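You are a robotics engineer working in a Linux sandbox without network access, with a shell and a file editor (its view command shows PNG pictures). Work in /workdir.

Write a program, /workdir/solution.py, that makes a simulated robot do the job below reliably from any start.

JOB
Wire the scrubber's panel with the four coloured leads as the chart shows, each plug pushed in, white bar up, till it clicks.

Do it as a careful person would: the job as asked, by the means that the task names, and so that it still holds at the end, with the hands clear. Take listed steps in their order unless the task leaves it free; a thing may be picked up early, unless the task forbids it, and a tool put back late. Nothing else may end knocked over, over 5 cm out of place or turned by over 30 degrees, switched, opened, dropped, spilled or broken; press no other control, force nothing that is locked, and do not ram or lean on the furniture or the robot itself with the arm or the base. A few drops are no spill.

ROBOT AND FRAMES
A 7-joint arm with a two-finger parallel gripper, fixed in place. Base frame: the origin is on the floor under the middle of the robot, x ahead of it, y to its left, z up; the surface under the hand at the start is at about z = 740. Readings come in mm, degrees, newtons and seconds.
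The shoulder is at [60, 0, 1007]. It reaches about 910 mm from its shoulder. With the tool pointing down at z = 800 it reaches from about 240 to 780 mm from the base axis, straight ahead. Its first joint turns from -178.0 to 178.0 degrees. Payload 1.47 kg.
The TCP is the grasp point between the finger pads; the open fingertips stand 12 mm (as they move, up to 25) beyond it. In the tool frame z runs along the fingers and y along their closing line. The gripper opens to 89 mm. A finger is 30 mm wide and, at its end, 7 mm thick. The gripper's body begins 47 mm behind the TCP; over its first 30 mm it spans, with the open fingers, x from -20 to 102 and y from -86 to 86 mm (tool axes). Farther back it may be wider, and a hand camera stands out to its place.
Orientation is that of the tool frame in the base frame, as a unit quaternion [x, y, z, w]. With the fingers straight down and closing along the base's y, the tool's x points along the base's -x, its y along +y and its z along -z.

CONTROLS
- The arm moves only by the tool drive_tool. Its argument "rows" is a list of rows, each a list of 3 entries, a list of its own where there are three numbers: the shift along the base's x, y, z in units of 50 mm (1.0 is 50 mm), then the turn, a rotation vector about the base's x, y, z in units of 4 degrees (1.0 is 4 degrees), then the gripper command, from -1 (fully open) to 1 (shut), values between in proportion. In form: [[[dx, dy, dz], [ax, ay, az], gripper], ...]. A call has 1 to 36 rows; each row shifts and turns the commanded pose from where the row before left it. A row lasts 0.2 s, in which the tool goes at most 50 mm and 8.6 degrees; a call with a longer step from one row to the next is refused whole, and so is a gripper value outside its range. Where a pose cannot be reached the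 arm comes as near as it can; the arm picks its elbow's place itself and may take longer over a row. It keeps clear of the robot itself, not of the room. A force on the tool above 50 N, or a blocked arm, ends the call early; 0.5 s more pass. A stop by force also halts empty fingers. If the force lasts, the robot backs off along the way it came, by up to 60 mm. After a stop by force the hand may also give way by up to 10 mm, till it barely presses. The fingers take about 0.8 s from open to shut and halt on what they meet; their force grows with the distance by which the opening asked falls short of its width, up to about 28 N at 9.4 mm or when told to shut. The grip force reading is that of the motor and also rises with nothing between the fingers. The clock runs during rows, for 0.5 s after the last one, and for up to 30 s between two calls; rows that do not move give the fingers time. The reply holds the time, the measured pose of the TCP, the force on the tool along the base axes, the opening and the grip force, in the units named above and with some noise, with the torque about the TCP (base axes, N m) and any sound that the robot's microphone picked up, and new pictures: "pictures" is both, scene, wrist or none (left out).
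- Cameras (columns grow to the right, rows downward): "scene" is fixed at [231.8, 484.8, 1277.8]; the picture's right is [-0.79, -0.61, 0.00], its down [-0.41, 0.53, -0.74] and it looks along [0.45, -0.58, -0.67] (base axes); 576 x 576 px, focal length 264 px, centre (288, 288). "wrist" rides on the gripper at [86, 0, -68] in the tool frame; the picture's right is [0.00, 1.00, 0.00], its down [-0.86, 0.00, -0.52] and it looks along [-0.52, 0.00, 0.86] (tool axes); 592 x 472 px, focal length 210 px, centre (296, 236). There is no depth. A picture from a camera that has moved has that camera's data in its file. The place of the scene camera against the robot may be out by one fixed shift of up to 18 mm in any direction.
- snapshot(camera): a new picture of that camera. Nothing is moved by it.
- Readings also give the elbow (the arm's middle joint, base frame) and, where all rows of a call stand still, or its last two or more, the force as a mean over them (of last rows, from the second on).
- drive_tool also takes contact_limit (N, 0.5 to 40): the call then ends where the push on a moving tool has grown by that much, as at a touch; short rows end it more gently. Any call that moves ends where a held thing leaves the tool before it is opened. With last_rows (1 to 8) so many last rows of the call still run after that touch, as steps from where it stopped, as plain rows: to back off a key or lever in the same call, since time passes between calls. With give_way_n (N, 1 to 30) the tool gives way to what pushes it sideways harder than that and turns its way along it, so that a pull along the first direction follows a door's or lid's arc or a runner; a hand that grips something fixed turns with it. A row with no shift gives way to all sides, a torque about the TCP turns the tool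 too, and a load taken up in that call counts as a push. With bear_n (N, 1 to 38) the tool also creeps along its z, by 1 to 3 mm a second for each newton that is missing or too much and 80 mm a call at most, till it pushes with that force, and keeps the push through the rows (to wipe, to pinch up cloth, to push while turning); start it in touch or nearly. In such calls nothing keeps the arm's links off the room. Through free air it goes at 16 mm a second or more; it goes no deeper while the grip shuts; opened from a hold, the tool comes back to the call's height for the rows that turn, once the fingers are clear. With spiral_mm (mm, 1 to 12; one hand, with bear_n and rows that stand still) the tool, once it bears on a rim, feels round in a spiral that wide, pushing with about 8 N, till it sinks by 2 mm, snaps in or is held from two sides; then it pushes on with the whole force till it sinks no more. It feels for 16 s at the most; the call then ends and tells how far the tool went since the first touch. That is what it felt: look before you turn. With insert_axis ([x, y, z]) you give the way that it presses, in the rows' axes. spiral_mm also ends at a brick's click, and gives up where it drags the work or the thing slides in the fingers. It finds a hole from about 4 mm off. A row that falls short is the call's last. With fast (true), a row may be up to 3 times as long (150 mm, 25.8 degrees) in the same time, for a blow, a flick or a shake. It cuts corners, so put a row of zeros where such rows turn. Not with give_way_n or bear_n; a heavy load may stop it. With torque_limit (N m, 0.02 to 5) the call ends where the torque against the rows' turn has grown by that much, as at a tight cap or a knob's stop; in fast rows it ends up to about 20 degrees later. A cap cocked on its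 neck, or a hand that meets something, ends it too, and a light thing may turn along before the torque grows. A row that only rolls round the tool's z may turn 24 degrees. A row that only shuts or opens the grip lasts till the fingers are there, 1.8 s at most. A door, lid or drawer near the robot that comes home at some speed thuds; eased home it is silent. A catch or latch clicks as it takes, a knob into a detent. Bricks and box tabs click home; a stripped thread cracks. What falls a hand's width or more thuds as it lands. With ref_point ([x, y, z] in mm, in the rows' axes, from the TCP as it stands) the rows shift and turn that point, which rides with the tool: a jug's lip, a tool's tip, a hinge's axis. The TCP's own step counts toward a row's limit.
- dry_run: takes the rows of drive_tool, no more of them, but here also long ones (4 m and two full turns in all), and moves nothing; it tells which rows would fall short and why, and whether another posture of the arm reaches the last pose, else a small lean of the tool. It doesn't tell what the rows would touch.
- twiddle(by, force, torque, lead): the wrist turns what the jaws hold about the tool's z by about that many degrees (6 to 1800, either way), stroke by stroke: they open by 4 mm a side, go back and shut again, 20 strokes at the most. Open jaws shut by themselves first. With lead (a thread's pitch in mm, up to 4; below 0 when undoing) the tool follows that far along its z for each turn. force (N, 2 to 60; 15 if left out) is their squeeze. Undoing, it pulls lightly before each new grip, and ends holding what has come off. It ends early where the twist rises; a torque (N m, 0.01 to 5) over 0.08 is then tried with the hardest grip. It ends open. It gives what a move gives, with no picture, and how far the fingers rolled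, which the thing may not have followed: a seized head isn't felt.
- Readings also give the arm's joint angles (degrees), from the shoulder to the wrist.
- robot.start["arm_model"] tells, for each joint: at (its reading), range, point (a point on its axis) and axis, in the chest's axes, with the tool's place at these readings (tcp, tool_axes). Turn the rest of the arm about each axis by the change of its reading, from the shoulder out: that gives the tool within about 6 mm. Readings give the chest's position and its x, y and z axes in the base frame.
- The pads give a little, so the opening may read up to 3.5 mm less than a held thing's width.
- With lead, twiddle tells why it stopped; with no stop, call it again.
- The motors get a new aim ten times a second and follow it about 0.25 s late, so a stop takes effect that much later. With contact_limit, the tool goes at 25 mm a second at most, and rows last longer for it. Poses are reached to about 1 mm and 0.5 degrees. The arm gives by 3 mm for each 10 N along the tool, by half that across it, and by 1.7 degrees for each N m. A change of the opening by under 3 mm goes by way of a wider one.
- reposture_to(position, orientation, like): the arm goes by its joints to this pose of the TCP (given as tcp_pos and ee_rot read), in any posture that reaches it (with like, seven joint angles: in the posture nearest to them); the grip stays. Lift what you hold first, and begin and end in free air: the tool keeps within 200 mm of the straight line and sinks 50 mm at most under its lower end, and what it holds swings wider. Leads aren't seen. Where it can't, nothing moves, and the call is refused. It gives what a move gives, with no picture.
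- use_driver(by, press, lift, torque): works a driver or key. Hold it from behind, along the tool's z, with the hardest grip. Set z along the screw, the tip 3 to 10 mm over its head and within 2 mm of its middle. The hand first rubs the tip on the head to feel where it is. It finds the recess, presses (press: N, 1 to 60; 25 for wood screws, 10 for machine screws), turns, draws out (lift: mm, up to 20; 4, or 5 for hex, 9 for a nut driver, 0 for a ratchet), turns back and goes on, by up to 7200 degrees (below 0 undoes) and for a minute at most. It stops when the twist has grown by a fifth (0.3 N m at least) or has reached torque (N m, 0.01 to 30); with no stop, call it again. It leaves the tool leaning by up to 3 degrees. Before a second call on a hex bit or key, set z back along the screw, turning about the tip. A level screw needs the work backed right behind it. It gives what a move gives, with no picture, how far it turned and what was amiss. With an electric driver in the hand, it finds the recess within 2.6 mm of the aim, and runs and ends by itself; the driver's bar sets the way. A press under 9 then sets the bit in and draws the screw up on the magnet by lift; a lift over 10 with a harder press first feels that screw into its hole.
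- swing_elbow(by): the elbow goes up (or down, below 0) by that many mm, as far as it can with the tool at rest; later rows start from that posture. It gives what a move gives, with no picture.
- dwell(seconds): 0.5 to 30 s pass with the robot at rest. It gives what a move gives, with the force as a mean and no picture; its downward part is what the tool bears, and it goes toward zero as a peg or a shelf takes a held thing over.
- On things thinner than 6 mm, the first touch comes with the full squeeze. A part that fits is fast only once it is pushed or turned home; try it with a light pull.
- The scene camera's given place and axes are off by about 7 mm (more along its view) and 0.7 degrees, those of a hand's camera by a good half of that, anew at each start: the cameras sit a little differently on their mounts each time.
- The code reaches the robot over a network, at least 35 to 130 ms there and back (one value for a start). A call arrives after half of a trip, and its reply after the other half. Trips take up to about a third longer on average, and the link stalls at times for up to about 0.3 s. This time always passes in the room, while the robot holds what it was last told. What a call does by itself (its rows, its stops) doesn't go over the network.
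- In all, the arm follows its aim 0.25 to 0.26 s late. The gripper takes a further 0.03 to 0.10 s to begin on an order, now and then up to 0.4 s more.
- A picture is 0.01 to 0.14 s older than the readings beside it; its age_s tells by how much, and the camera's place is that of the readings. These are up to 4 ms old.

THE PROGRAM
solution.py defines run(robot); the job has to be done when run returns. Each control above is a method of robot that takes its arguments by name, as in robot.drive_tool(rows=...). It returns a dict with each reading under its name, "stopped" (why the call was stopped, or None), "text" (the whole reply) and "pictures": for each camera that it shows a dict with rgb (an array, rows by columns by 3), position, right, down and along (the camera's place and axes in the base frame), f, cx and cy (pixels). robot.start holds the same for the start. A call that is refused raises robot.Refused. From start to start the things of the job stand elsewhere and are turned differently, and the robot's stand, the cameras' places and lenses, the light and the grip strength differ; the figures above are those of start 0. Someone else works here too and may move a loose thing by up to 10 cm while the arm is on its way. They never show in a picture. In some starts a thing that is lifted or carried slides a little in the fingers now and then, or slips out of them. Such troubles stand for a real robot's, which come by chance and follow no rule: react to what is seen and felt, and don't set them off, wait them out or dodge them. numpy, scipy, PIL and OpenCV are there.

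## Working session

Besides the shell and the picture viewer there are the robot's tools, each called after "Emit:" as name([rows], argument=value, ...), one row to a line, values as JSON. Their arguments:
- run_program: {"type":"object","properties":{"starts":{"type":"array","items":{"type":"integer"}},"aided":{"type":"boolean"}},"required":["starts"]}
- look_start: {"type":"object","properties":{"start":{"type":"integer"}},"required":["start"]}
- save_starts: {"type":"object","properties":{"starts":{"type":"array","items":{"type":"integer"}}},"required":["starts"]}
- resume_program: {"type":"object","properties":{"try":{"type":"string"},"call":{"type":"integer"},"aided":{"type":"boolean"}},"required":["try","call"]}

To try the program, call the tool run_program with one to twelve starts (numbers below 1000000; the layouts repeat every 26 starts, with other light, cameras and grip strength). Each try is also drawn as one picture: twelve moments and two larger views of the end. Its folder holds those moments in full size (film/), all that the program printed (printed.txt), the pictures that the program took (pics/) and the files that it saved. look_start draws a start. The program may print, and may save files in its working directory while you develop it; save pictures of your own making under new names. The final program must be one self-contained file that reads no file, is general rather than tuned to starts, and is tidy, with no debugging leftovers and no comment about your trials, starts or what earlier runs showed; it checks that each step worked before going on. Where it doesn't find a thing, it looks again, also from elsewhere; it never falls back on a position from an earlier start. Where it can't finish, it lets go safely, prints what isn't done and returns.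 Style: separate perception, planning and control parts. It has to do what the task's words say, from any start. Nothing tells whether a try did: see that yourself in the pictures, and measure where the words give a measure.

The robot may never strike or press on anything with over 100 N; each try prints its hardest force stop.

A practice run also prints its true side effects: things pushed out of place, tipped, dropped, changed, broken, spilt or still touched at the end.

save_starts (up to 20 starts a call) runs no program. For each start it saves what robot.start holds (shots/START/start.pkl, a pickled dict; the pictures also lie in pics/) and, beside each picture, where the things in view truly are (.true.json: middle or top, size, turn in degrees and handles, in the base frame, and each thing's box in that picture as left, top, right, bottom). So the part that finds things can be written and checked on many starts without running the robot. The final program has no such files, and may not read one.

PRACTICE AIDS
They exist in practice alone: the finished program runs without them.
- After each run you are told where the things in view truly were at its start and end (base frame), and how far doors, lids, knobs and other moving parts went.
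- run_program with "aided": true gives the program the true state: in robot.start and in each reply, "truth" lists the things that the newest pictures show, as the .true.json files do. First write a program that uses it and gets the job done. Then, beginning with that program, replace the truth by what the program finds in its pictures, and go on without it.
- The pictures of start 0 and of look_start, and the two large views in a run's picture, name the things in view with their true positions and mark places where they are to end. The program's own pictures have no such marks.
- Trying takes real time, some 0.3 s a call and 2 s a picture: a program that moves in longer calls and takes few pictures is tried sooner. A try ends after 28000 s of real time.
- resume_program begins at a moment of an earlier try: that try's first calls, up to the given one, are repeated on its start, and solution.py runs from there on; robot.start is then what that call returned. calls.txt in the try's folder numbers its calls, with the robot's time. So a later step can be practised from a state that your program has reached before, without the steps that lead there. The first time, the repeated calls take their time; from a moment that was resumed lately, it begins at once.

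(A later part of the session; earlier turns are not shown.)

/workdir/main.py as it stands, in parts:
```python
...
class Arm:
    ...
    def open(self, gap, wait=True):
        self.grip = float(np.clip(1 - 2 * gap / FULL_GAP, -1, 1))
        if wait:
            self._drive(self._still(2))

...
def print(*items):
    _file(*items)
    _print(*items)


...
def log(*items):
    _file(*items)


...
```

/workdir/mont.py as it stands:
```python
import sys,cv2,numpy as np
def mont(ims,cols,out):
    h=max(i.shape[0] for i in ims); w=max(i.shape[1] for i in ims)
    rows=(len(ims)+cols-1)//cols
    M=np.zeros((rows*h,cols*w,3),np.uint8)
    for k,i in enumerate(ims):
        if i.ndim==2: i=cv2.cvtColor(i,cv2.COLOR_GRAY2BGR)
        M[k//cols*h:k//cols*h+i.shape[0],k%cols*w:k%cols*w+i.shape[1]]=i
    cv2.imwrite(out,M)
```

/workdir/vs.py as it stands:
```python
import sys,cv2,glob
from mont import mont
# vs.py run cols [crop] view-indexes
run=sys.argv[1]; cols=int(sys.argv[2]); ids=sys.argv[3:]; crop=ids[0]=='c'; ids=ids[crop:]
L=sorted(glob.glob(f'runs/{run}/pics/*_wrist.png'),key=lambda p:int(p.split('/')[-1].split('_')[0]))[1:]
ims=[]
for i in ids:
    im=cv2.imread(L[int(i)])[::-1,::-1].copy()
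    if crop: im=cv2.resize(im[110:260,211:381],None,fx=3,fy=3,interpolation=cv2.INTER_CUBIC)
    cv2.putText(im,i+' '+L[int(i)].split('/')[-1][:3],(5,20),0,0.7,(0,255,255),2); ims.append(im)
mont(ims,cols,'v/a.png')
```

```bash
cd /workdir && grep -E "^SURVEY|option|remedy|^STEP" runs/025_start92/log.txt | cut -c1-120 | sed -n '/SURVEY 2 /,/SURVEY 12/p'; ls runs/025_start92; python3 vs.py 025_start92 3 46 47 52 53 61 62 67 71 99 2>&1 | tail -2
```

```text
SURVEY 2 views 22 to 27 t 188.7 seated [3, 7] home [3, 7]
      option red 0 regret 13.9 cover 0.0 burden 0.0 0.0
      option yellow 2 regret 3.0 cover 0.0 burden 0.0 0.0
      option yellow 6 regret 10.8 cover 0.0 burden 0.0 0.0
      option green 5 regret 9.9 cover 0.0 burden 0.0 0.0
      option blue 1 regret 27.7 cover 0.0 burden 0.0 1.3
      option blue 4 regret 0.0 cover 0.0 burden 0.0 1.9
STEP insert blue body -> 4 side -1 gap 36.0 cost 0.8/1.9 hand [-30. 299.  28.] [-22.  -8.  -0.] to [-43. -25.  59.] t 18
SURVEY 3 views 30 to 35 t 268.2 seated [3, 4, 7] home [3, 4, 7]
      option red 0 regret 2.1 cover 0.0 burden 0.0 0.1
      option yellow 2 regret 3.0 cover 0.0 burden 0.0 0.5
      option yellow 6 regret 10.8 cover 0.0 burden 0.0 0.5
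      option green 5 regret 9.9 cover 0.0 burden 0.0 0.5
      option blue 1 regret 0.0 cover 0.0 burden 0.0 0.5
STEP insert blue body -> 1 side 1 gap 36.0 cost 0.0/0.5 hand [-85. 212.  26.] [47.  0.  0.] to [-39. 190.  57.] t 268.2
SURVEY 4 views 38 to 42 t 325.8 seated [1, 3, 4, 7] home [1, 3, 4, 7]
      option red 0 regret 0.0 cover 0.0 burden 0.0 0.0
      option yellow 2 regret 3.0 cover 0.0 burden 0.0 0.0
      option yellow 6 regret 10.9 cover 0.0 burden 0.0 0.0
      option green 5 regret 10.2 cover 0.0 burden 0.0 0.0
STEP insert red body -> 0 side 1 gap 36.0 cost 0.0/0.0 hand [-44. 108.  26.] [-3.  0.  0.] to [-39. 290.  57.] t 325.8
SURVEY 5 views 45 to 48 t 379.3 seated [0, 1, 3, 4, 7] home [0, 1, 3, 4, 7]
      option yellow 2 regret 0.0 cover 0.0 burden 0.0 0.0
      option yellow 6 regret 10.9 cover 0.0 burden 0.0 0.0
      option green 5 regret 10.3 cover 0.0 burden 0.0 0.0
STEP insert yellow body -> 2 side 1 gap 36.0 cost 0.0/0.0 hand [-140. -189.   26.] [-16.   0.   0.] to [-39.  75.  57.] 
SURVEY 6 views 51 to 53 t 429.1 seated [0, 1, 2, 3, 4, 7] home [0, 1, 2, 3, 4, 7]
      option yellow 6 regret 0.0 cover 0.0 burden 0.0 None
      option green 5 regret 15.5 cover 40.4 burden 0.0 87.4
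      remedy yellow 6 ('lay', 'body', 4.1)
STEP lay yellow body -> None side -1 gap 36.0 cost 0.9/12.4 hand [-129. -254.   26.] [-81.   0.   0.] to [-105. -159.   
SURVEY 7 views 55 to 57 t 482.3 seated [0, 1, 2, 3, 4, 7] home [0, 1, 2, 3, 4, 7]
      option yellow 6 regret 1.9 cover 0.0 burden 0.0 0.5
      option green 5 regret 0.0 cover 38.8 burden 0.0 34.6
STEP insert yellow body -> 6 side 1 gap 36.0 cost 0.0/2.4 hand [ -60. -187.   26.] [-37.   0.   0.] to [ -39. -190.   57
SURVEY 8 views 60 to 62 t 534.6 seated [0, 1, 2, 3, 4, 6, 7] home [0, 1, 2, 3, 4, 6, 7]
      option green 5 regret 0.0 cover 24.0 burden 0.0 31.6
      remedy green 5 ('drag', 'cable', 13.6)
STEP drag green cable -> None side 1 gap 22.0 cost 4.6/18.1 hand [-150.  -28.   42.] [83.  0.  0.] to [-212.  -69.   34.
SURVEY 9 views 63 to 65 t 562.9 seated [0, 1, 2, 3, 4, 6, 7] home [0, 1, 2, 3, 4, 6, 7]
      option green 5 regret 0.0 cover 24.0 burden 0.0 34.5
      remedy green 5 ('drag', 'cable', 40.3)
STEP drag green cable -> None side 1 gap 22.0 cost 24.1/34.2 hand [-146.  -29.   34.] [83.  0.  0.] to [ -89. -117.   34
SURVEY 10 views 66 to 68 t 600.4 seated [0, 1, 2, 3, 4, 6, 7] home [0, 1, 2, 3, 4, 6, 7]
      option green 5 regret 0.0 cover 25.2 burden 0.0 34.2
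      remedy green 5 ('lay', 'body', 39.3)
STEP lay green body -> None side -1 gap 27.0 cost 12.9/33.6 hand [-124.   41.   30.] [-89.  -8.   0.] to [-64. -75.  30.
SURVEY 11 views 70 to 72 t 654.0 seated [0, 1, 2, 3, 4, 6, 7] home [0, 1, 2, 3, 4, 6, 7]
      option green 5 regret 0.0 cover 0.0 burden 0.0 None
      remedy green 5 ('lay', 'body', 10.7)
STEP lay green body -> None side -1 gap 30.0 cost 9.5/16.4 hand [-101.  -43.   66.] [-145.   23.    0.] to [-66. -91.  3
SURVEY 12 views 74 to 76 t 680.9 seated [0, 1, 2, 3, 4, 6, 7] home [0, 1, 2, 3, 4, 6, 7]
calls.txt
dev.pkl
film
film.png
log.txt
pics
printed.txt
solution.py
```

View /workdir/v/a.png

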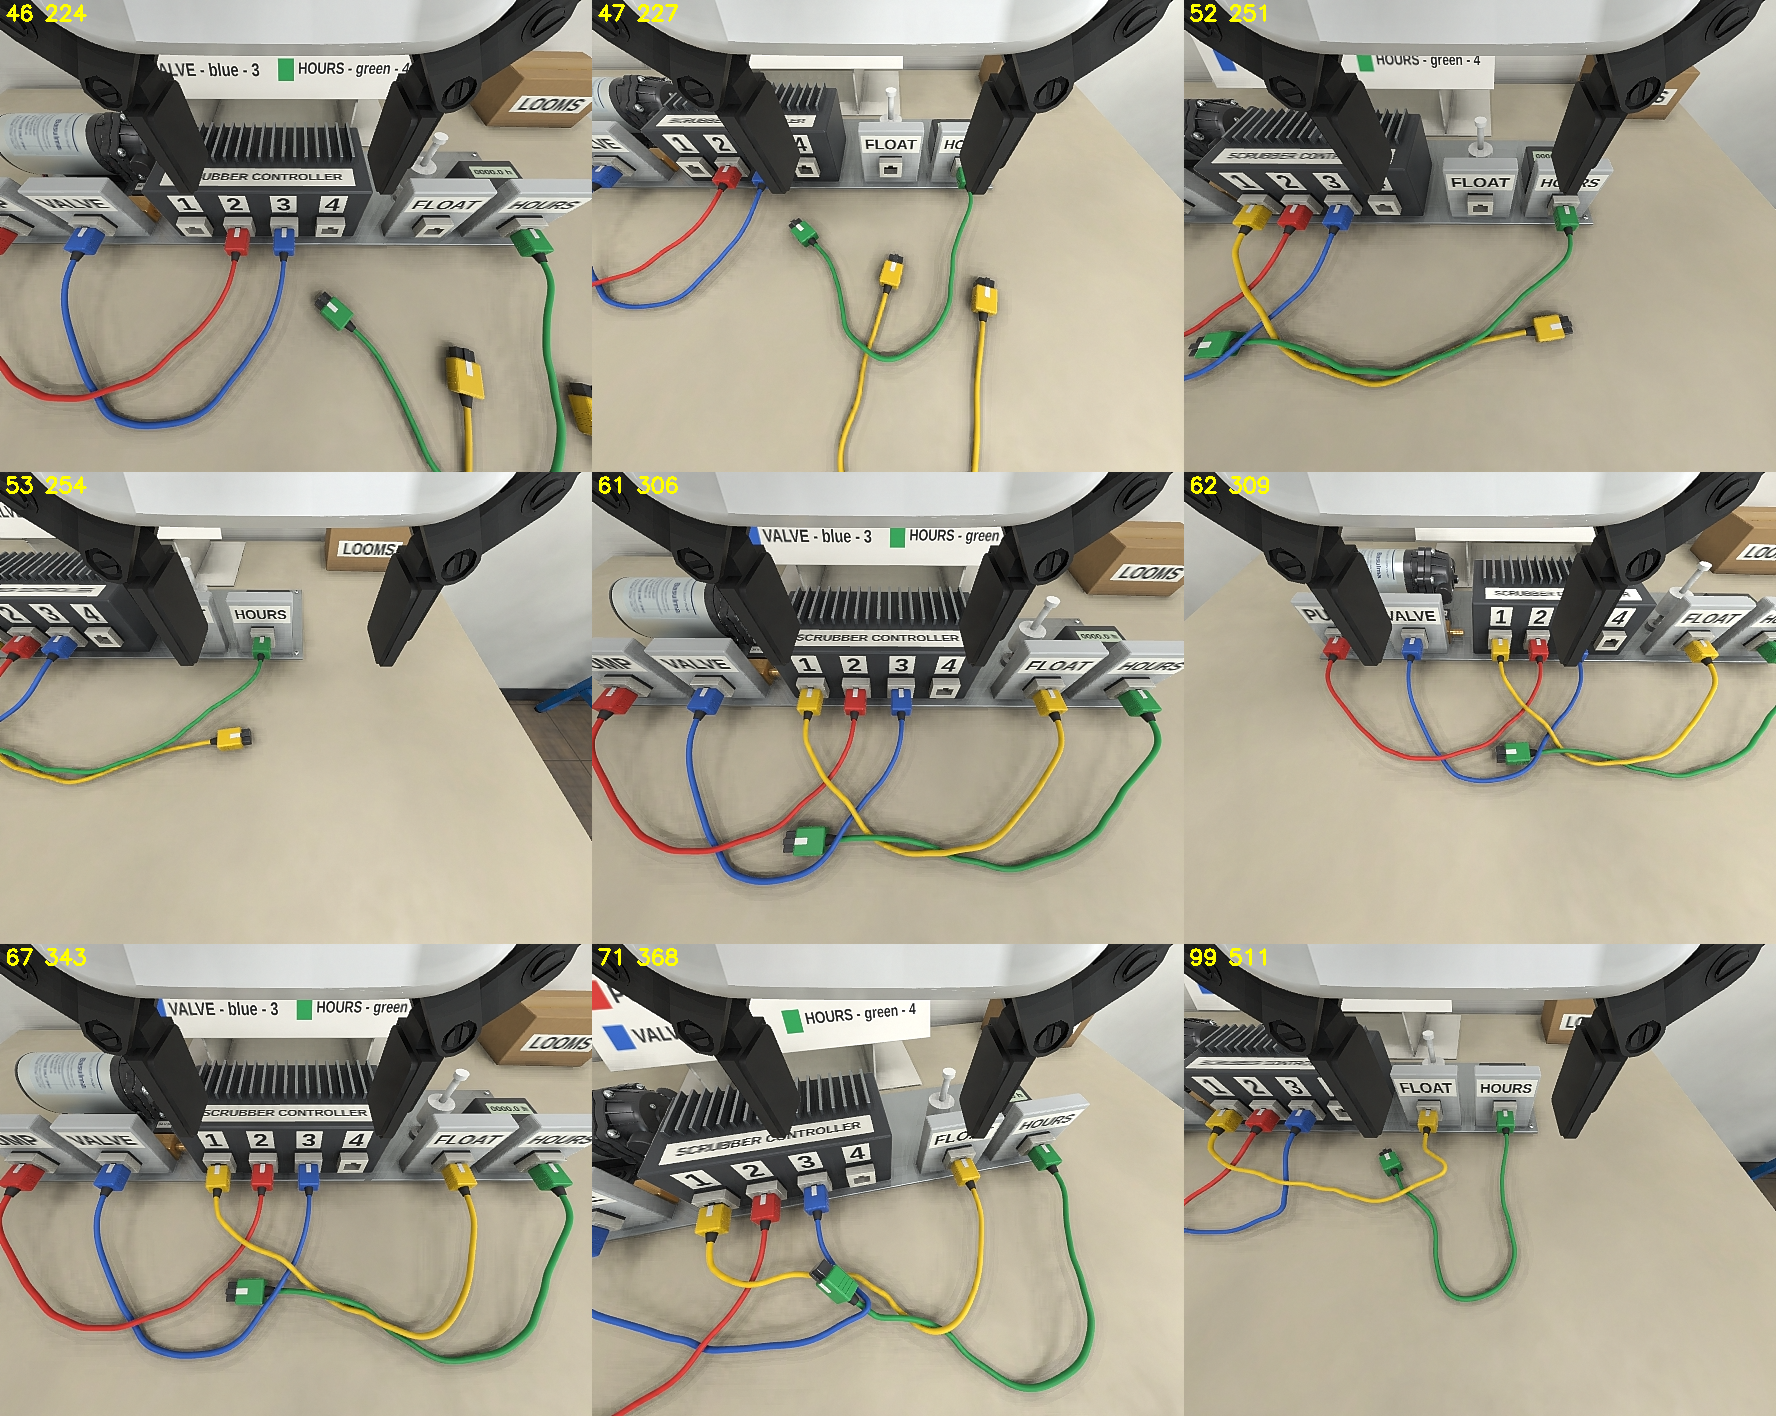

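```bash
cd /workdir && cat > so.py <<'E'
import re,glob,sys,numpy as np
num=r'\[\s*([-\d.]+)\s+([-\d.]+)\s+([-\d.]+)\s*\]'
allv=[]
for f in sorted(glob.glob('runs/*/log.txt')):
    if int(f[5:8])<int(sys.argv[1]): continue
    cur={};last=None
    for l in open(f):
        m=re.match(r'      socket (\d) '+num+r' ([-\d.]+) match ([-\d.]+) (\d)',l)
        if m: cur[int(m.group(1))]=(float(m.group(2)),float(m.group(6)),int(m.group(7)))
        if l.startswith('SURVEY'): last,cur=cur,{}
    if last and len(last)>4:
        med=np.median([v[0] for v in last.values()])
        print(f[5:-8],'med %.1f'%med,' '.join('%d:%+.1f%s'%(s,v[0]-med,' *'[v[2]==1]) for s,v in last.items()))
E
python3 so.py 20
```

```text
020_start27 med -1.2 0:-0.1  1:+0.6* 2:-0.5  3:+0.1  4:-0.1  5:-0.2  6:+0.5* 7:+0.2 
020_start28 med -1.4 0:+0.7  1:+1.4* 2:+0.0  3:+0.0  4:+0.0  5:-0.1  6:-0.4* 7:-0.3 
020_start30 med -1.4 0:+0.4  1:+1.0* 2:+0.1  3:-0.0  4:+0.2  5:-0.4  6:-0.0* 7:-0.4 
020_start37 med -1.2 0:-0.3  1:+0.7* 2:-0.4  3:-0.2  4:+0.0  5:+0.0  6:+0.0* 7:+0.0 
020_start38 med -1.3 0:+0.5  1:+0.9* 2:+0.0  3:+0.0  4:+0.0  5:+0.0  6:-0.2  7:+0.2*
020_start39 med -1.8 0:+0.3  1:+0.9* 2:-0.4  3:-0.3  4:+0.0  5:-0.1  6:+0.6* 7:+0.0 
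020_start47 med -1.6 0:+0.4  1:+0.9* 2:-0.6  3:+0.1  4:+0.1  5:-0.1  6:-0.1* 7:-0.2 
020_start48 med -1.4 0:+0.2  1:+1.1* 2:+0.0  3:-0.3  4:+0.0  5:-0.1  6:+0.0* 7:-0.4 
020_start50 med -0.9 0:-0.3  1:+0.4* 2:-0.8  3:-0.3  4:-0.0  5:+0.3  6:+0.1  7:+0.3*
020_start51 med -1.7 0:+1.4  1:+1.5* 2:+0.0  3:+0.4  4:+0.0  5:-0.2  6:-0.1* 7:-0.6 
020_start55 med -0.9 0:+0.0  1:+0.8* 2:-0.4  3:+0.3  4:-0.1  5:-0.2  6:+0.1* 7:-0.2 
020_start66 med -1.1 0:+0.1  1:+0.8* 2:-0.1  3:+0.1  4:-0.2  5:-0.3  6:+0.1* 7:-0.1 
025_start53 med -1.2 0:+0.2  1:+1.1* 2:-0.2  3:-0.1  4:+0.1  5:+0.1  6:-0.1* 7:-0.6 
025_start54 med -1.1 0:+0.0  1:+0.7* 2:+0.1  3:-0.1  4:-1.2  5:+0.0  6:+0.0* 7:-0.3 
025_start56 med -1.1 0:+0.2  1:+1.1* 2:-1.1  3:+0.0  4:+0.1  5:-0.1  6:-0.4* 7:-0.7 
025_start63 med -1.1 0:-0.3  1:+0.3* 2:-0.2  3:+0.1  4:-0.1  5:-0.1  6:+0.5* 7:+0.1 
025_start64 med -1.1 0:+0.6  1:+0.9* 2:+0.1  3:+0.1  4:-0.2  5:-0.1  6:-0.2  7:-0.1*
025_start65 med -0.9 0:+0.1  1:+0.5* 2:-0.2  3:-0.1  4:-0.4  5:-0.2  6:+0.1  7:+0.0*
025_start73 med -1.0 0:-0.2  1:+0.2* 2:-0.6  3:+0.0  4:-0.5  5:+0.2  6:+0.0* 7:+0.0 
025_start74 med -1.2 0:+0.4  1:+1.1* 2:-0.2  3:+0.1  4:+0.1  5:-0.6  6:-0.1* 7:-0.6 
025_start76 med -0.9 0:+0.0  1:+0.8* 2:-0.2  3:+0.1  4:-0.1  5:+0.1  6:-0.1* 7:-0.1 
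025_start77 med -1.1 0:+0.2  1:+0.6* 2:+0.0  3:+0.0  4:+0.0  5:-0.1  6:+0.0* 7:+0.3 
025_start81 med -1.6 0:+0.1  1:+0.7* 2:-0.4  3:-0.1  4:-0.1  5:-0.1  6:+0.6* 7:+0.2 
025_start92 med -1.0 0:+0.0  1:+0.9* 2:-2.1  3:+0.0  4:-1.4  5:-0.1  6:+0.2* 7:+0.0 
```

```bash
cd /workdir && grep -v -E "option|remedy|  socket |      t .*heard None|   at |   down|touched|wind wrist" runs/025_start63/log.txt | cut -c1-150 | sed -n '/SURVEY 1 /,$p' | grep -v -E "plug (blue)"
```

```text
SURVEY 1 views 14 to 19 t 132.3 seated [2] home [2]
   plug red [-70.7 118.8   8.1] yaw 28.3 pitch 0.0 roll 0.0 match 0.88
   plug red [-21.8  27.3   8.3] yaw 26.0 pitch 0.0 roll 0.0 match 0.80
   plug yellow [ -97.4 -182.2    8.4] yaw -54.8 pitch 0.0 roll 0.0 match 0.84
   plug green [-129.7  -53.4    8.5] yaw 2.1 pitch 0.0 roll 0.0 match 0.86
   plug green [-137.7   58.1    8.1] yaw 6.1 pitch 0.0 roll 0.0 match 0.79
STEP insert green body -> 7 side 1 gap 36.0 cost 1.8/1.8 hand [-135.  -54.   31.] [2. 0. 0.] to [ -40. -290.   62.] t 132.3
   close green [-129.9  -53.3    8.5] yaw 2.1 pitch 0.0 roll 0.0 match 0.89
   gap 21.8 27.9 held [  5.3   0.  -22.4] [46, 28, -65, 138, 45, 38, 123]
Setback with a green plug: the arm was stopped: stopped in row 6: the held thing left the tool; the commanded pose is now the measured one
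SURVEY 2 views 21 to 25 t 174.0 seated [2] home [2]
   plug red [-70.7 118.9   8.2] yaw 28.3 pitch 0.0 roll 0.0 match 0.89
   plug red [-21.8  27.3   8.3] yaw 26.0 pitch 0.0 roll 0.0 match 0.80
   plug yellow [-101.5 -172.1    8.1] yaw -56.6 pitch 0.0 roll 0.0 match 0.83
   plug green [-120.5  -43.     8.4] yaw 5.8 pitch 0.0 roll 0.0 match 0.88
   plug green [-137.5   57.8    8.7] yaw 4.1 pitch 0.0 roll 0.0 match 0.83
STEP insert green body -> 7 side 1 gap 36.0 cost 2.1/6.1 hand [-126.  -44.   31.] [6. 0. 0.] to [ -40. -290.   62.] t 174.0
   close green [-120.6  -42.9    8.4] yaw 5.9 pitch 0.0 roll 0.0 match 0.90
   gap 22.0 27.7 held [  4.8   0.  -22.1] [45, 27, -62, 137, 42, 38, 124]
   in hand: off [ 3.8  0.5 -4.1] pitch -3.8
      t 218.3  heard snap stop stopped in row 4: it sank and bears again, or is held from two sides; the commanded pose i [0.2, -0.3, -0.4]
   pushed [-1.2  0.5  0.1] snap 1 [-6, 55, -48, 80, 42, 66, 120]
SURVEY 3 views 28 to 32 t 234.2 seated [2, 7] home [2, 7]
   plug red [-70.6 118.9   8. ] yaw 28.3 pitch 0.0 roll 0.0 match 0.88
   plug red [-21.8  27.3   8.2] yaw 25.9 pitch 0.0 roll 0.0 match 0.80
   plug yellow [-184.1 -228.8    8.5] yaw -94.9 pitch 0.0 roll 0.0 match 0.84
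   plug green [-121.8   18.8    8.6] yaw 73.3 pitch 0.0 roll 0.0 match 0.88
STEP insert green body -> 5 side 1 gap 36.0 cost 1.1/1.1 hand [-124.   10.   28.] [73. -8.  0.] to [-43. -75.  59.] t 234.2
   close green [-122.1   18.7    8.6] yaw 73.3 pitch 0.0 roll 0.0 match 0.90
   gap 22.0 28.0 held [  6.2   0.  -21.1] [112, -16, -130, 143, -10, 27, 97]
   in hand: off [ 2.2  0.2 -2.3] pitch 3.6
      t 285.8  heard snap stop stopped in row 4: it sank and bears again, or is held from two sides; the commanded pose i [-1.4, -0.5, 0.3]
   pushed [-1.5  0.   0.6] snap 1 [130, -24, -150, 121, -21, 33, 175]
SURVEY 4 views 35 to 39 t 308.2 seated [2, 5, 7] home [2, 5, 7]
   plug red [-70.9 119.    8.5] yaw 28.3 pitch 0.0 roll 0.0 match 0.89
   plug red [-21.8  27.5   8.2] yaw 26.1 pitch 0.0 roll 0.0 match 0.78
   plug yellow [-184.3 -213.     8.2] yaw -87.9 pitch 0.0 roll 0.0 match 0.82
STEP insert blue body -> 4 side 1 gap 36.0 cost 0.0/0.4 hand [-162.  184.   26.] [-9.  0.  0.] to [-39. -25.  57.] t 308.2
   close blue [-157.1  183.2    8.5] yaw -9.3 pitch 0.0 roll 0.0 match 0.87
   gap 21.7 27.5 held [  5.5   0.  -19. ] [-80, -42, 99, 145, 63, 48, 159]
   in hand: off [ 4.   0.2 -3.7] pitch -2.1
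      t 347.5  heard snap stop stopped in row 4: it sank and bears again, or is held from two sides; the commanded pose i [-0.6, 1.0, -0.3]
   pushed [-1.   0.   0.5] snap 1 [-137, -45, 115, 114, 51, 57, 132]
SURVEY 5 views 42 to 46 t 368.9 seated [2, 4, 5, 7] home [2, 4, 5, 7]
   plug red [-70.6 119.    7.7] yaw 28.3 pitch 0.0 roll 0.0 match 0.88
   plug red [-21.6  27.3   8. ] yaw 26.1 pitch 0.0 roll 0.0 match 0.75
   plug yellow [-184.3 -212.9    8.3] yaw -87.9 pitch 0.0 roll 0.0 match 0.82
STEP insert blue body -> 1 side 1 gap 36.0 cost 0.0/0.7 hand [-136.  226.   26.] [65.  0.  0.] to [-39. 190.  57.] t 368.9
   close blue [-134.1  231.3    8.1] yaw 64.7 pitch 0.0 roll 0.0 match 0.90
   gap 21.9 27.8 held [  5.3   0.  -18.7] [-90, -30, 112, 140, 49, 38, 99]
   in hand: off [ 4.1  0.2 -2.1] pitch -0.3
      t 413.3  heard snap stop stopped in row 4: it sank and bears again, or is held from two sides; the commanded pose i [1.2, 0.1, -0.5]
   pushed [-1.1  0.   0.7] snap 1 [-108, -48, 110, 116, 57, 58, 152]
SURVEY 6 views 49 to 53 t 434.3 seated [1, 2, 4, 5, 7] home [1, 2, 4, 5, 7]
   plug red [-70.7 119.    7.8] yaw 28.1 pitch 0.0 roll 0.0 match 0.87
   plug red [-21.3  27.5   7.5] yaw 26.1 pitch 0.0 roll 0.0 match 0.74
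   plug yellow [-184.  -212.6    8.1] yaw -88.0 pitch 0.0 roll 0.0 match 0.82
STEP insert red body -> 0 side 1 gap 36.0 cost 0.0/0.0 hand [-76. 116.  26.] [28.  0.  0.] to [-39. 290.  58.] t 434.3
   close red [-70.6 119.1   7.8] yaw 28.3 pitch 0.0 roll 0.0 match 0.91
   gap 22.5 27.8 held [  5.3   0.  -19.2] [-24, 18, 25, 135, -14, 30, 164]
Setback with a red plug: the arm was stopped: stopped in row 4: the held thing left the tool; the commanded pose is now the measured one
SURVEY 7 views 55 to 59 t 475.1 seated [1, 2, 4, 5, 7] home [1, 2, 4, 5, 7]
   plug red [-70.5 119.4   8. ] yaw 27.1 pitch 0.0 roll 0.0 match 0.88
   plug red [-21.6  27.3   8.2] yaw 26.1 pitch 0.0 roll 0.0 match 0.75
   plug yellow [-183.  -210.9    8.4] yaw -88.1 pitch 0.0 roll 0.0 match 0.83
STEP insert red body -> 0 side 1 gap 36.0 cost 0.8/4.8 hand [-78. 115.  28.] [27. -8.  0.] to [-43. 290.  59.] t 475.1
   close red [-70.6 119.6   8. ] yaw 27.2 pitch 0.0 roll 0.0 match 0.89
   gap 22.1 28.3 held [  5.9   0.  -21.5] [-24, 14, 24, 142, -6, 18, 157]
   in hand: off [0.5 0.1 0. ] pitch 2.0
      t 512.1  heard snap stop stopped in row 4: it sank and bears again, or is held from two sides; the commanded pose i [-2.0, -0.1, -1.1]
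   pushed [-1.7  0.1 -0.5] snap 1 [81, 41, -62, 120, 51, 41, 169]
SURVEY 8 views 62 to 64 t 523.7 seated [0, 1, 2, 4, 5, 7] home [0, 1, 2, 4, 5, 7]
   plug red [-31.2  64.7   7.9] yaw -29.3 pitch 0.0 roll 0.0 match 0.85
   plug yellow [-181.  -203.4    8.5] yaw -86.2 pitch 0.0 roll 0.0 match 0.84
STEP drag red cable -> None side 1 gap 14.0 cost 8.7/20.5 hand [-121.  109.   26.] [-24.   0.   0.] to [-143.   70.   27.] t 523.7
   gap 3.9 26.9 held [101.9   0.  -17.2] [81, 44, -76, 140, 63, 49, 162]
SURVEY 9 views 65 to 67 t 555.4 seated [0, 1, 2, 4, 5, 7] home [0, 1, 2, 4, 5, 7]
   plug red [-87.2  43.4   8.3] yaw -54.1 pitch 0.0 roll 0.0 match 0.93
   plug yellow [-181.  -203.4    8.2] yaw -86.2 pitch 0.0 roll 0.0 match 0.83
STEP drag red cable -> None side -1 gap 22.0 cost 7.8/18.6 hand [-192.  162.   29.] [-79.   0.   0.] to [-149.  258.   30.] t 555.4
   gap 4.4 28.0 held [137.6   0.  -21.2] [11, 0, 0, 157, 0, 23, -90]
SURVEY 10 views 68 to 71 t 602.1 seated [0, 1, 2, 4, 5, 7] home [0, 1, 2, 4, 5, 7]
   plug red [-99.7 135.2   9.8] yaw -30.4 pitch -8.4 roll 2.0 match 0.90
   plug yellow [-181.  -203.4    8.2] yaw -86.2 pitch 0.0 roll 0.0 match 0.86
STEP drag red cable -> None side -1 gap 22.0 cost 3.5/16.2 hand [-155.  169.   29.] [-30.   0.   0.] to [-178.  130.   30.] t 602.1
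   gap 3.5 27.9 held [ 64.    0.  -18.6] [115, -20, -110, 148, -38, 32, -111]
SURVEY 11 views 72 to 75 t 641.2 seated [0, 1, 2, 4, 5, 7] home [0, 1, 2, 4, 5, 7]
   plug red [-138.1   86.6    8.3] yaw -53.5 pitch 0.0 roll 0.0 match 0.86
   plug yellow [-181.1 -203.4    8.6] yaw -86.3 pitch 0.0 roll 0.0 match 0.85
STEP insert red body -> 3 side -1 gap 36.0 cost 0.3/0.3 hand [-141.   91.   26.] [-54.   0.   0.] to [-39.  25.  57.] t 641.2
   close red [-137.9   86.4    8.3] yaw -53.3 pitch 0.0 roll 0.0 match 0.88
   gap 22.1 27.8 held [  5.1   0.  -17.8] [103, -25, -110, 145, -45, 35, -95]
   in hand: off [ 1.4  0.3 -1.2] pitch -2.9
      t 683.7  heard snap stop stopped in row 4: it sank and bears again, or is held from two sides; the commanded pose i [-1.1, -0.4, 0.2]
   pushed [-1.6  0.2 -0.2] snap 1 [109, -46, -111, 118, -57, 55, -151]
SURVEY 12 views 78 to 80 t 694.6 seated [0, 1, 2, 3, 4, 5, 7] home [0, 1, 2, 3, 4, 5, 7]
   plug yellow [-180.9 -203.2    8.2] yaw -86.2 pitch 0.0 roll 0.0 match 0.84
STEP lay yellow body -> None side -1 gap 31.0 cost 8.4/15.8 hand [-184. -198.   29.] [-86.   0.   8.] to [ -75. -159.   31.] t 694.6
   close yellow [-180.7 -203.3    8.2] yaw -86.0 pitch 0.0 roll 0.0 match 0.85
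   gap 23.4 28.3 held [  5.1   0.  -21.3] [69, -35, -116, 135, -50, 33, -104]
Setback with a yellow plug: the arm was stopped: stopped in row 4: the held thing left the tool; the commanded pose is now the measured one
SURVEY 13 views 82 to 84 t 724.8 seated [0, 1, 2, 3, 4, 5, 7] home [0, 1, 2, 3, 4, 5, 7]
   plug yellow [-182.6 -203.5   10.1] yaw -87.3 pitch 0.0 roll 0.0 match 0.80
STEP drag yellow cable -> None side -1 gap 22.0 cost 4.5/17.1 hand [-190. -115.   30.] [-77.   0.   0.] to [-102.  -58.   31.] t 724.8
   gap 0.1 21.5 held [ 86.9   0.  -20.7] [70, -31, -108, 142, -50, 40, -100]
Setback with a yellow plug: the fingers did not close squarely on the plug's cable alone
SURVEY 14 views 85 to 87 t 757.0 seated [0, 1, 2, 3, 4, 5, 7] home [0, 1, 2, 3, 4, 5, 7]
   plug yellow [-181.6 -202.8   10.5] yaw -87.2 pitch -2.9 roll 11.1 match 0.81
STEP drag yellow cable -> None side -1 gap 22.0 cost 4.5/19.4 hand [-190. -115.   38.] [-72.   0.   0.] to [-101.  -58.   34.] t 757.0
   gap 0.1 22.8 held [ 85.6   0.  -27. ] [70, -28, -107, 142, -45, 39, -108]
Setback with a yellow plug: the fingers did not close squarely on the plug's cable alone
SURVEY 15 views 88 to 90 t 787.0 seated [0, 1, 2, 3, 4, 5, 7] home [0, 1, 2, 3, 4, 5, 7]
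   plug yellow [-181.6 -202.8   10.5] yaw -87.2 pitch -2.9 roll 11.1 match 0.82
STEP drag yellow cable -> None side -1 gap 22.0 cost 5.0/22.1 hand [-193. -103.   40.] [-72.   0.   0.] to [-105.  -46.   34.] t 787.0
   gap 0.2 22.7 held [ 98.5   0.  -28.1] [67, -28, -104, 144, -46, 38, -106]
Setback with a yellow plug: the fingers did not close squarely on the plug's cable alone
SURVEY 16 views 91 to 93 t 815.8 seated [0, 1, 2, 3, 4, 5, 7] home [0, 1, 2, 3, 4, 5, 7]
   plug yellow [-182.6 -203.1    9.9] yaw -89.4 pitch 0.0 roll 0.0 match 0.79
STEP drag yellow cable -> None side -1 gap 22.0 cost 5.5/24.9 hand [-198.  -93.   36.] [-69.   0.   0.] to [-108.  -39.   34.] t 815.8
   gap 0.2 22.6 held [108.7   0.  -26.4] [68, -24, -104, 146, -44, 36, -110]
Setback with a yellow plug: the fingers did not close squarely on the plug's cable alone
SURVEY 17 views 94 to 96 t 846.5 seated [0, 1, 2, 3, 4, 5, 7] home [0, 1, 2, 3, 4, 5, 7]
   plug yellow [-181.4 -202.8   10.7] yaw -86.5 pitch -1.8 roll 15.2 match 0.81
STEP drag yellow cable -> None side -1 gap 22.0 cost 4.0/26.2 hand [-187. -126.   25.] [-81.   0.   0.] to [-193.  -21.   26.] t 846.5
   gap 4.3 28.5 held [ 77.    0.  -15.3] [73, -31, -111, 140, -50, 39, -97]
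SURVEY 18 views 97 to 99 t 882.1 seated [0, 1, 2, 3, 4, 5, 7] home [0, 1, 2, 3, 4, 5, 7]
   plug yellow [-177.5  -96.7    8.8] yaw -75.9 pitch 0.0 roll 0.0 match 0.84
STEP lay yellow body -> None side -1 gap 36.0 cost 0.0/10.7 hand [-179.  -91.   26.] [-76.   0.   0.] to [ -75. -159.   27.] t 882.1
   close yellow [-177.2  -96.4    8.8] yaw -75.6 pitch 0.0 roll 0.0 match 0.85
   gap 21.9 28.3 held [  5.2   0.  -18.3] [75, -30, -109, 142, -50, 39, -97]
SURVEY 19 views 101 to 103 t 920.5 seated [0, 1, 2, 3, 4, 5, 7] home [0, 1, 2, 3, 4, 5, 7]
   plug yellow [ -67.8 -159.6    9.2] yaw -30.5 pitch -6.6 roll 2.1 match 0.88
STEP insert yellow body -> 6 side 1 gap 36.0 cost 0.0/0.5 hand [ -70. -158.   28.] [-31.   7.   0.] to [ -39. -190.   58.] t 920.5
   close yellow [ -67.6 -159.6    9.2] yaw -30.4 pitch -6.6 roll 2.2 match 0.85
   gap 22.1 27.6 held [  4.1   0.  -19.5] [-12, 31, -19, 110, 13, 47, 172]
   in hand: off [ 2.6  0.5 -2.5] pitch -4.1
      t 958.7  heard snap stop stopped in row 4: it sank and bears again, or is held from two sides; the commanded pose i [0.0, 0.4, -0.8]
   pushed [-0.6  0.6 -0.1] snap 1 [-17, 34, -15, 101, 13, 48, 141]
SURVEY 20 views 106 to 110 t 975.7 seated [0, 1, 2, 3, 4, 5, 6, 7] home [0, 1, 2, 3, 4, 5, 6, 7]
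All eight plugs are home.
```

```bash
cd /workdir && grep -B22 -A30 "slid too far" runs/025_start73/log.txt | grep -v -E "option|  socket" | cut -c1-170; echo; grep -B8 -A16 -m1 "snap 0" runs/025_start81/log.txt | cut -c1-170
```

```text
      remedy yellow 2 ('drag', 'body', 12.3)
STEP drag yellow body -> None side 1 gap 36.0 cost 2.4/17.4 hand [ -40. -301.   30.] [38.  0. -8.] to [-110. -273.   31.] t 448.3
   close yellow [ -33.9 -300.8    8.7] yaw 38.1 pitch 0.0 roll 0.0 match 0.85
   down [-0.  -0.1 -0.4]
   gap 22.7 22.1 held [  5.7   0.  -21.5] [18, 73, -40, 45, 42, 64, 86]
SURVEY 6 views 53 to 57 t 489.9 seated [0, 1, 3, 4, 5] home [0, 1, 3, 4, 5]
   plug yellow [-102.1 -269.5    8.3] yaw 53.6 pitch 0.0 roll 0.0 match 0.88
   plug yellow [  27.7 -381.5    9.1] yaw 32.8 pitch 0.0 roll 0.0 match 0.74
   plug green [ -49.9 -113.     7.9] yaw 19.8 pitch 0.0 roll 0.0 match 0.82
STEP insert yellow body -> 2 side 1 gap 31.0 cost 11.9/11.9 hand [-105. -274.   26.] [54.  0.  0.] to [-39.  75.  57.] t 489.9
   close yellow [-101.5 -270.     8.3] yaw 54.0 pitch 0.0 roll 0.0 match 0.89
   down [-0.8  0.2 -1. ]
   gap 21.9 21.5 held [  5.9   0.  -17.4] [22, 62, -39, 65, 38, 64, 64]
   in hand: off [ 1.   0.8 -7.7] pitch 25.2
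      t 537.5  heard None stop stopped in row 13: the force on the tool changed by as much as was asked; the commanded po [0.8, 0.5, 0.9]
Setback with a yellow plug: the plug has slid too far in the fingers
SURVEY 7 views 60 to 64 t 554.4 seated [0, 1, 3, 4, 5] home [0, 1, 3, 4, 5]
   plug yellow [-63.5 111.2   8.6] yaw 22.2 pitch 0.0 roll 0.0 match 0.86
   plug yellow [ -70.2 -182.6    9.2] yaw -49.4 pitch 0.0 roll 0.0 match 0.82
   plug green [ -49.7 -113.1    8.2] yaw 20.1 pitch 0.0 roll 0.0 match 0.79
STEP insert yellow body -> 6 side 1 gap 36.0 cost 0.0/0.0 hand [ -74. -178.   27.] [-49.   0.   0.] to [ -39. -190.   57.] t 554.4
   close yellow [ -69.9 -182.3    9.2] yaw -49.5 pitch 0.0 roll 0.0 match 0.82
   down [-0.3  0.3 -0.3]
   gap 21.9 21.9 held [  5.8   0.  -17.6] [44, 62, -54, 80, 53, 64, 167]
   in hand: off [ 0.9  0.8 -1.2] pitch -4.1
   at [-16.6   0.5  -0.8] held [  5.6   0.8 -17.8]
      t 585.1  heard None stop stopped in row 7: the force on the tool changed by as much as was asked; the commanded pos [-0.9, -0.8, 0.6]
   touched [-11.1  -0.7  -1.4]
      t 590.6  heard snap stop stopped in row 4: it sank and bears again, or is held from two sides; the commanded pose i [0.6, -0.8, -1.0]
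   pushed [-0.2  0.2  0. ] snap 1 [32, 66, -46, 56, 44, 73, 128]
SURVEY 8 views 67 to 70 t 605.1 seated [0, 1, 3, 4, 5, 6] home [0, 1, 3, 4, 5, 6]
   plug yellow [-95.9 102.2   9.5] yaw 57.6 pitch -7.5 roll 1.3 match 0.82
   plug green [ -49.2 -113.1    7.7] yaw 20.1 pitch 0.0 roll 0.0 match 0.85

STEP insert green body -> 5 side 1 gap 36.0 cost 1.6/1.6 hand [-50. -88.  29.] [ 44. -14.   0.] to [-45. -75.  59.] t 451.8
   close green [-41.4 -79.4   8.8] yaw 41.3 pitch 0.0 roll 0.0 match 0.80
   down [-0.3  0.2  0.1]
   gap 21.9 28.1 held [  5.9   0.  -22.7] [51, 45, -34, 96, 50, 49, 85]
   in hand: off [-6.1  1.4  1.6] pitch -4.8
   at [-16.2   0.3  -1.1] held [  3.4   1.4 -25. ]
      t 478.1  heard None stop stopped in row 6: the force on the tool changed by as much as was asked; the commanded pos [0.4, -0.7, -0.4]
   touched [-11.5  -0.7  -1. ]
   pushed [-4.5 -0.4 -1.8] snap 0 [61, 43, -41, 100, 54, 41, 127]
   squared [-4.2  0.1 -1. ] -1 -3
   pushed [-3.6 -0.3 -1.4] snap 0 [60, 44, -40, 97, 50, 44, 131]
   squared [-3.3 -0.3 -1.3] -1 -2
   in hand: off [-5.9  0.1  6.3] pitch -2.0
   at [-17.2  -0.4  -0.7] held [  3.8   1.6 -25.5]
      t 520.2  heard None stop stopped in row 7: the force on the tool changed by as much as was asked; the commanded pos [-0.1, -0.9, 1.1]
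   touched [-11.2   0.   -0.7]
      t 524.7  heard snap stop stopped in row 4: it sank and bears again, or is held from two sides; the commanded pose i [-1.8, -1.5, -1.4]
   pushed [-1.7 -0.8 -2.6] snap 1 [61, 44, -41, 98, 49, 41, 132]
      socket 0 [-1.5  0.2  0. ] 0.0 match 0.9 2
      socket 1 [-0.9  0.6  0. ] -0.1 match 0.91 1
      socket 2 [-2.   0.1  0.5] -1.9 match 0.88 2
      socket 3 [-1.6  0.5  0.1] 0.1 match 0.9 2
      socket 4 [-1.6  0.4  0. ] 0.7 match 0.91 2
      socket 5 [-1.7  0.3  1.4] -4.3 match 0.91 2
      socket 6 [-1.   0.5  0.3] -0.8 match 0.88 1
```

```bash
cd /workdir && grep -B8 -A16 -m1 "snap 0" runs/025_start73/log.txt | cut -c1-170;  python3 vs.py 025_start73 3 c 58 59 66 && cp v/a.png v/b.png; grep -E "^SURVEY" runs/025_start81/log.txt | tail -2;  grep -E "^SURVEY" runs/025_start73/log.txt | head -5
```

```text
STEP insert blue body -> 1 side 1 gap 36.0 cost 0.0/0.0 hand [-59. 181.  26.] [27.  0.  0.] to [-39. 190.  57.] t 354.8
   close blue [-54.6 183.8   8.5] yaw 26.5 pitch 0.0 roll 0.0 match 0.90
   down [-0.2 -0.1 -0.4]
   gap 21.7 21.9 held [  5.6   0.  -17.7] [87, 39, -48, 114, 42, 45, 123]
   in hand: off [ 3.7  1.  -6.9] pitch 2.9
   at [-17.2   0.4  -0.5] held [  3.9   1.1 -19.5]
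      t 383.9  heard None stop stopped in row 7: the force on the tool changed by as much as was asked; the commanded pos [1.3, 0.4, -2.4]
   touched [-10.4   0.2  -1.8]
   pushed [-6.5  0.4 -1.1] snap 0 [88, 42, -52, 107, 45, 51, 149]
   squared [-6.6  0.2 -0.7] 1 -1
   pushed [-5.5 -0.2 -0.3] snap 0 [84, 41, -49, 105, 44, 53, 147]
   squared [-5.4  0.  -0.5] 0 1
   in hand: off [ 3.9 -0.1 -5.1] pitch -3.8
   at [-17.4   0.6  -1.3] held [  2.7   1.  -19.7]
      t 425.8  heard None stop stopped in row 6: the force on the tool changed by as much as was asked; the commanded pos [-0.1, -0.5, -1.1]
   touched [-13.9   0.4  -1.5]
      t 431.5  heard snap stop stopped in row 4: it sank and bears again, or is held from two sides; the commanded pose i [-1.3, -1.7, 1.1]
   pushed [-3.4  0.5  2.4] snap 1 [85, 44, -50, 101, 39, 56, 154]
      socket 1 [-1.1  0.2  0.1] 0.2 match 0.91 2
      socket 3 [-1.   0.4 -0.1] 0.6 match 0.92 1
      socket 4 [-1.5  0.2 -0.7] 2.1 match 0.91 1
      socket 5 [-1.  -0.1 -0.3] 1.0 match 0.93 2
SURVEY 5 views 47 to 51 t 448.3 seated [0, 1, 3, 4, 5] home [0, 1, 3, 4, 5]
   plug yellow [ -34.  -299.9    8.7] yaw 37.8 pitch 0.0 roll 0.0 match 0.86
   plug yellow [  28.2 -382.     9.5] yaw 38.5 pitch 0.0 roll 0.0 match 0.74
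SURVEY 7 views 55 to 57 t 451.8 seated [0, 1, 2, 3, 4, 6, 7] home [0, 1, 2, 3, 4, 6, 7]
SURVEY 8 views 61 to 65 t 541.1 seated [0, 1, 2, 3, 4, 5, 6, 7] home [0, 1, 2, 3, 4, 5, 6, 7]
SURVEY 0 views 6 to 11 t 53.5 seated [] home []
SURVEY 1 views 14 to 19 t 134.1 seated [5] home [5]
SURVEY 2 views 22 to 27 t 206.2 seated [0, 5] home [0, 5]
SURVEY 3 views 30 to 35 t 273.0 seated [0, 3, 5] home [0, 3, 5]
SURVEY 4 views 38 to 43 t 354.8 seated [0, 3, 4, 5] home [0, 3, 4, 5]
```

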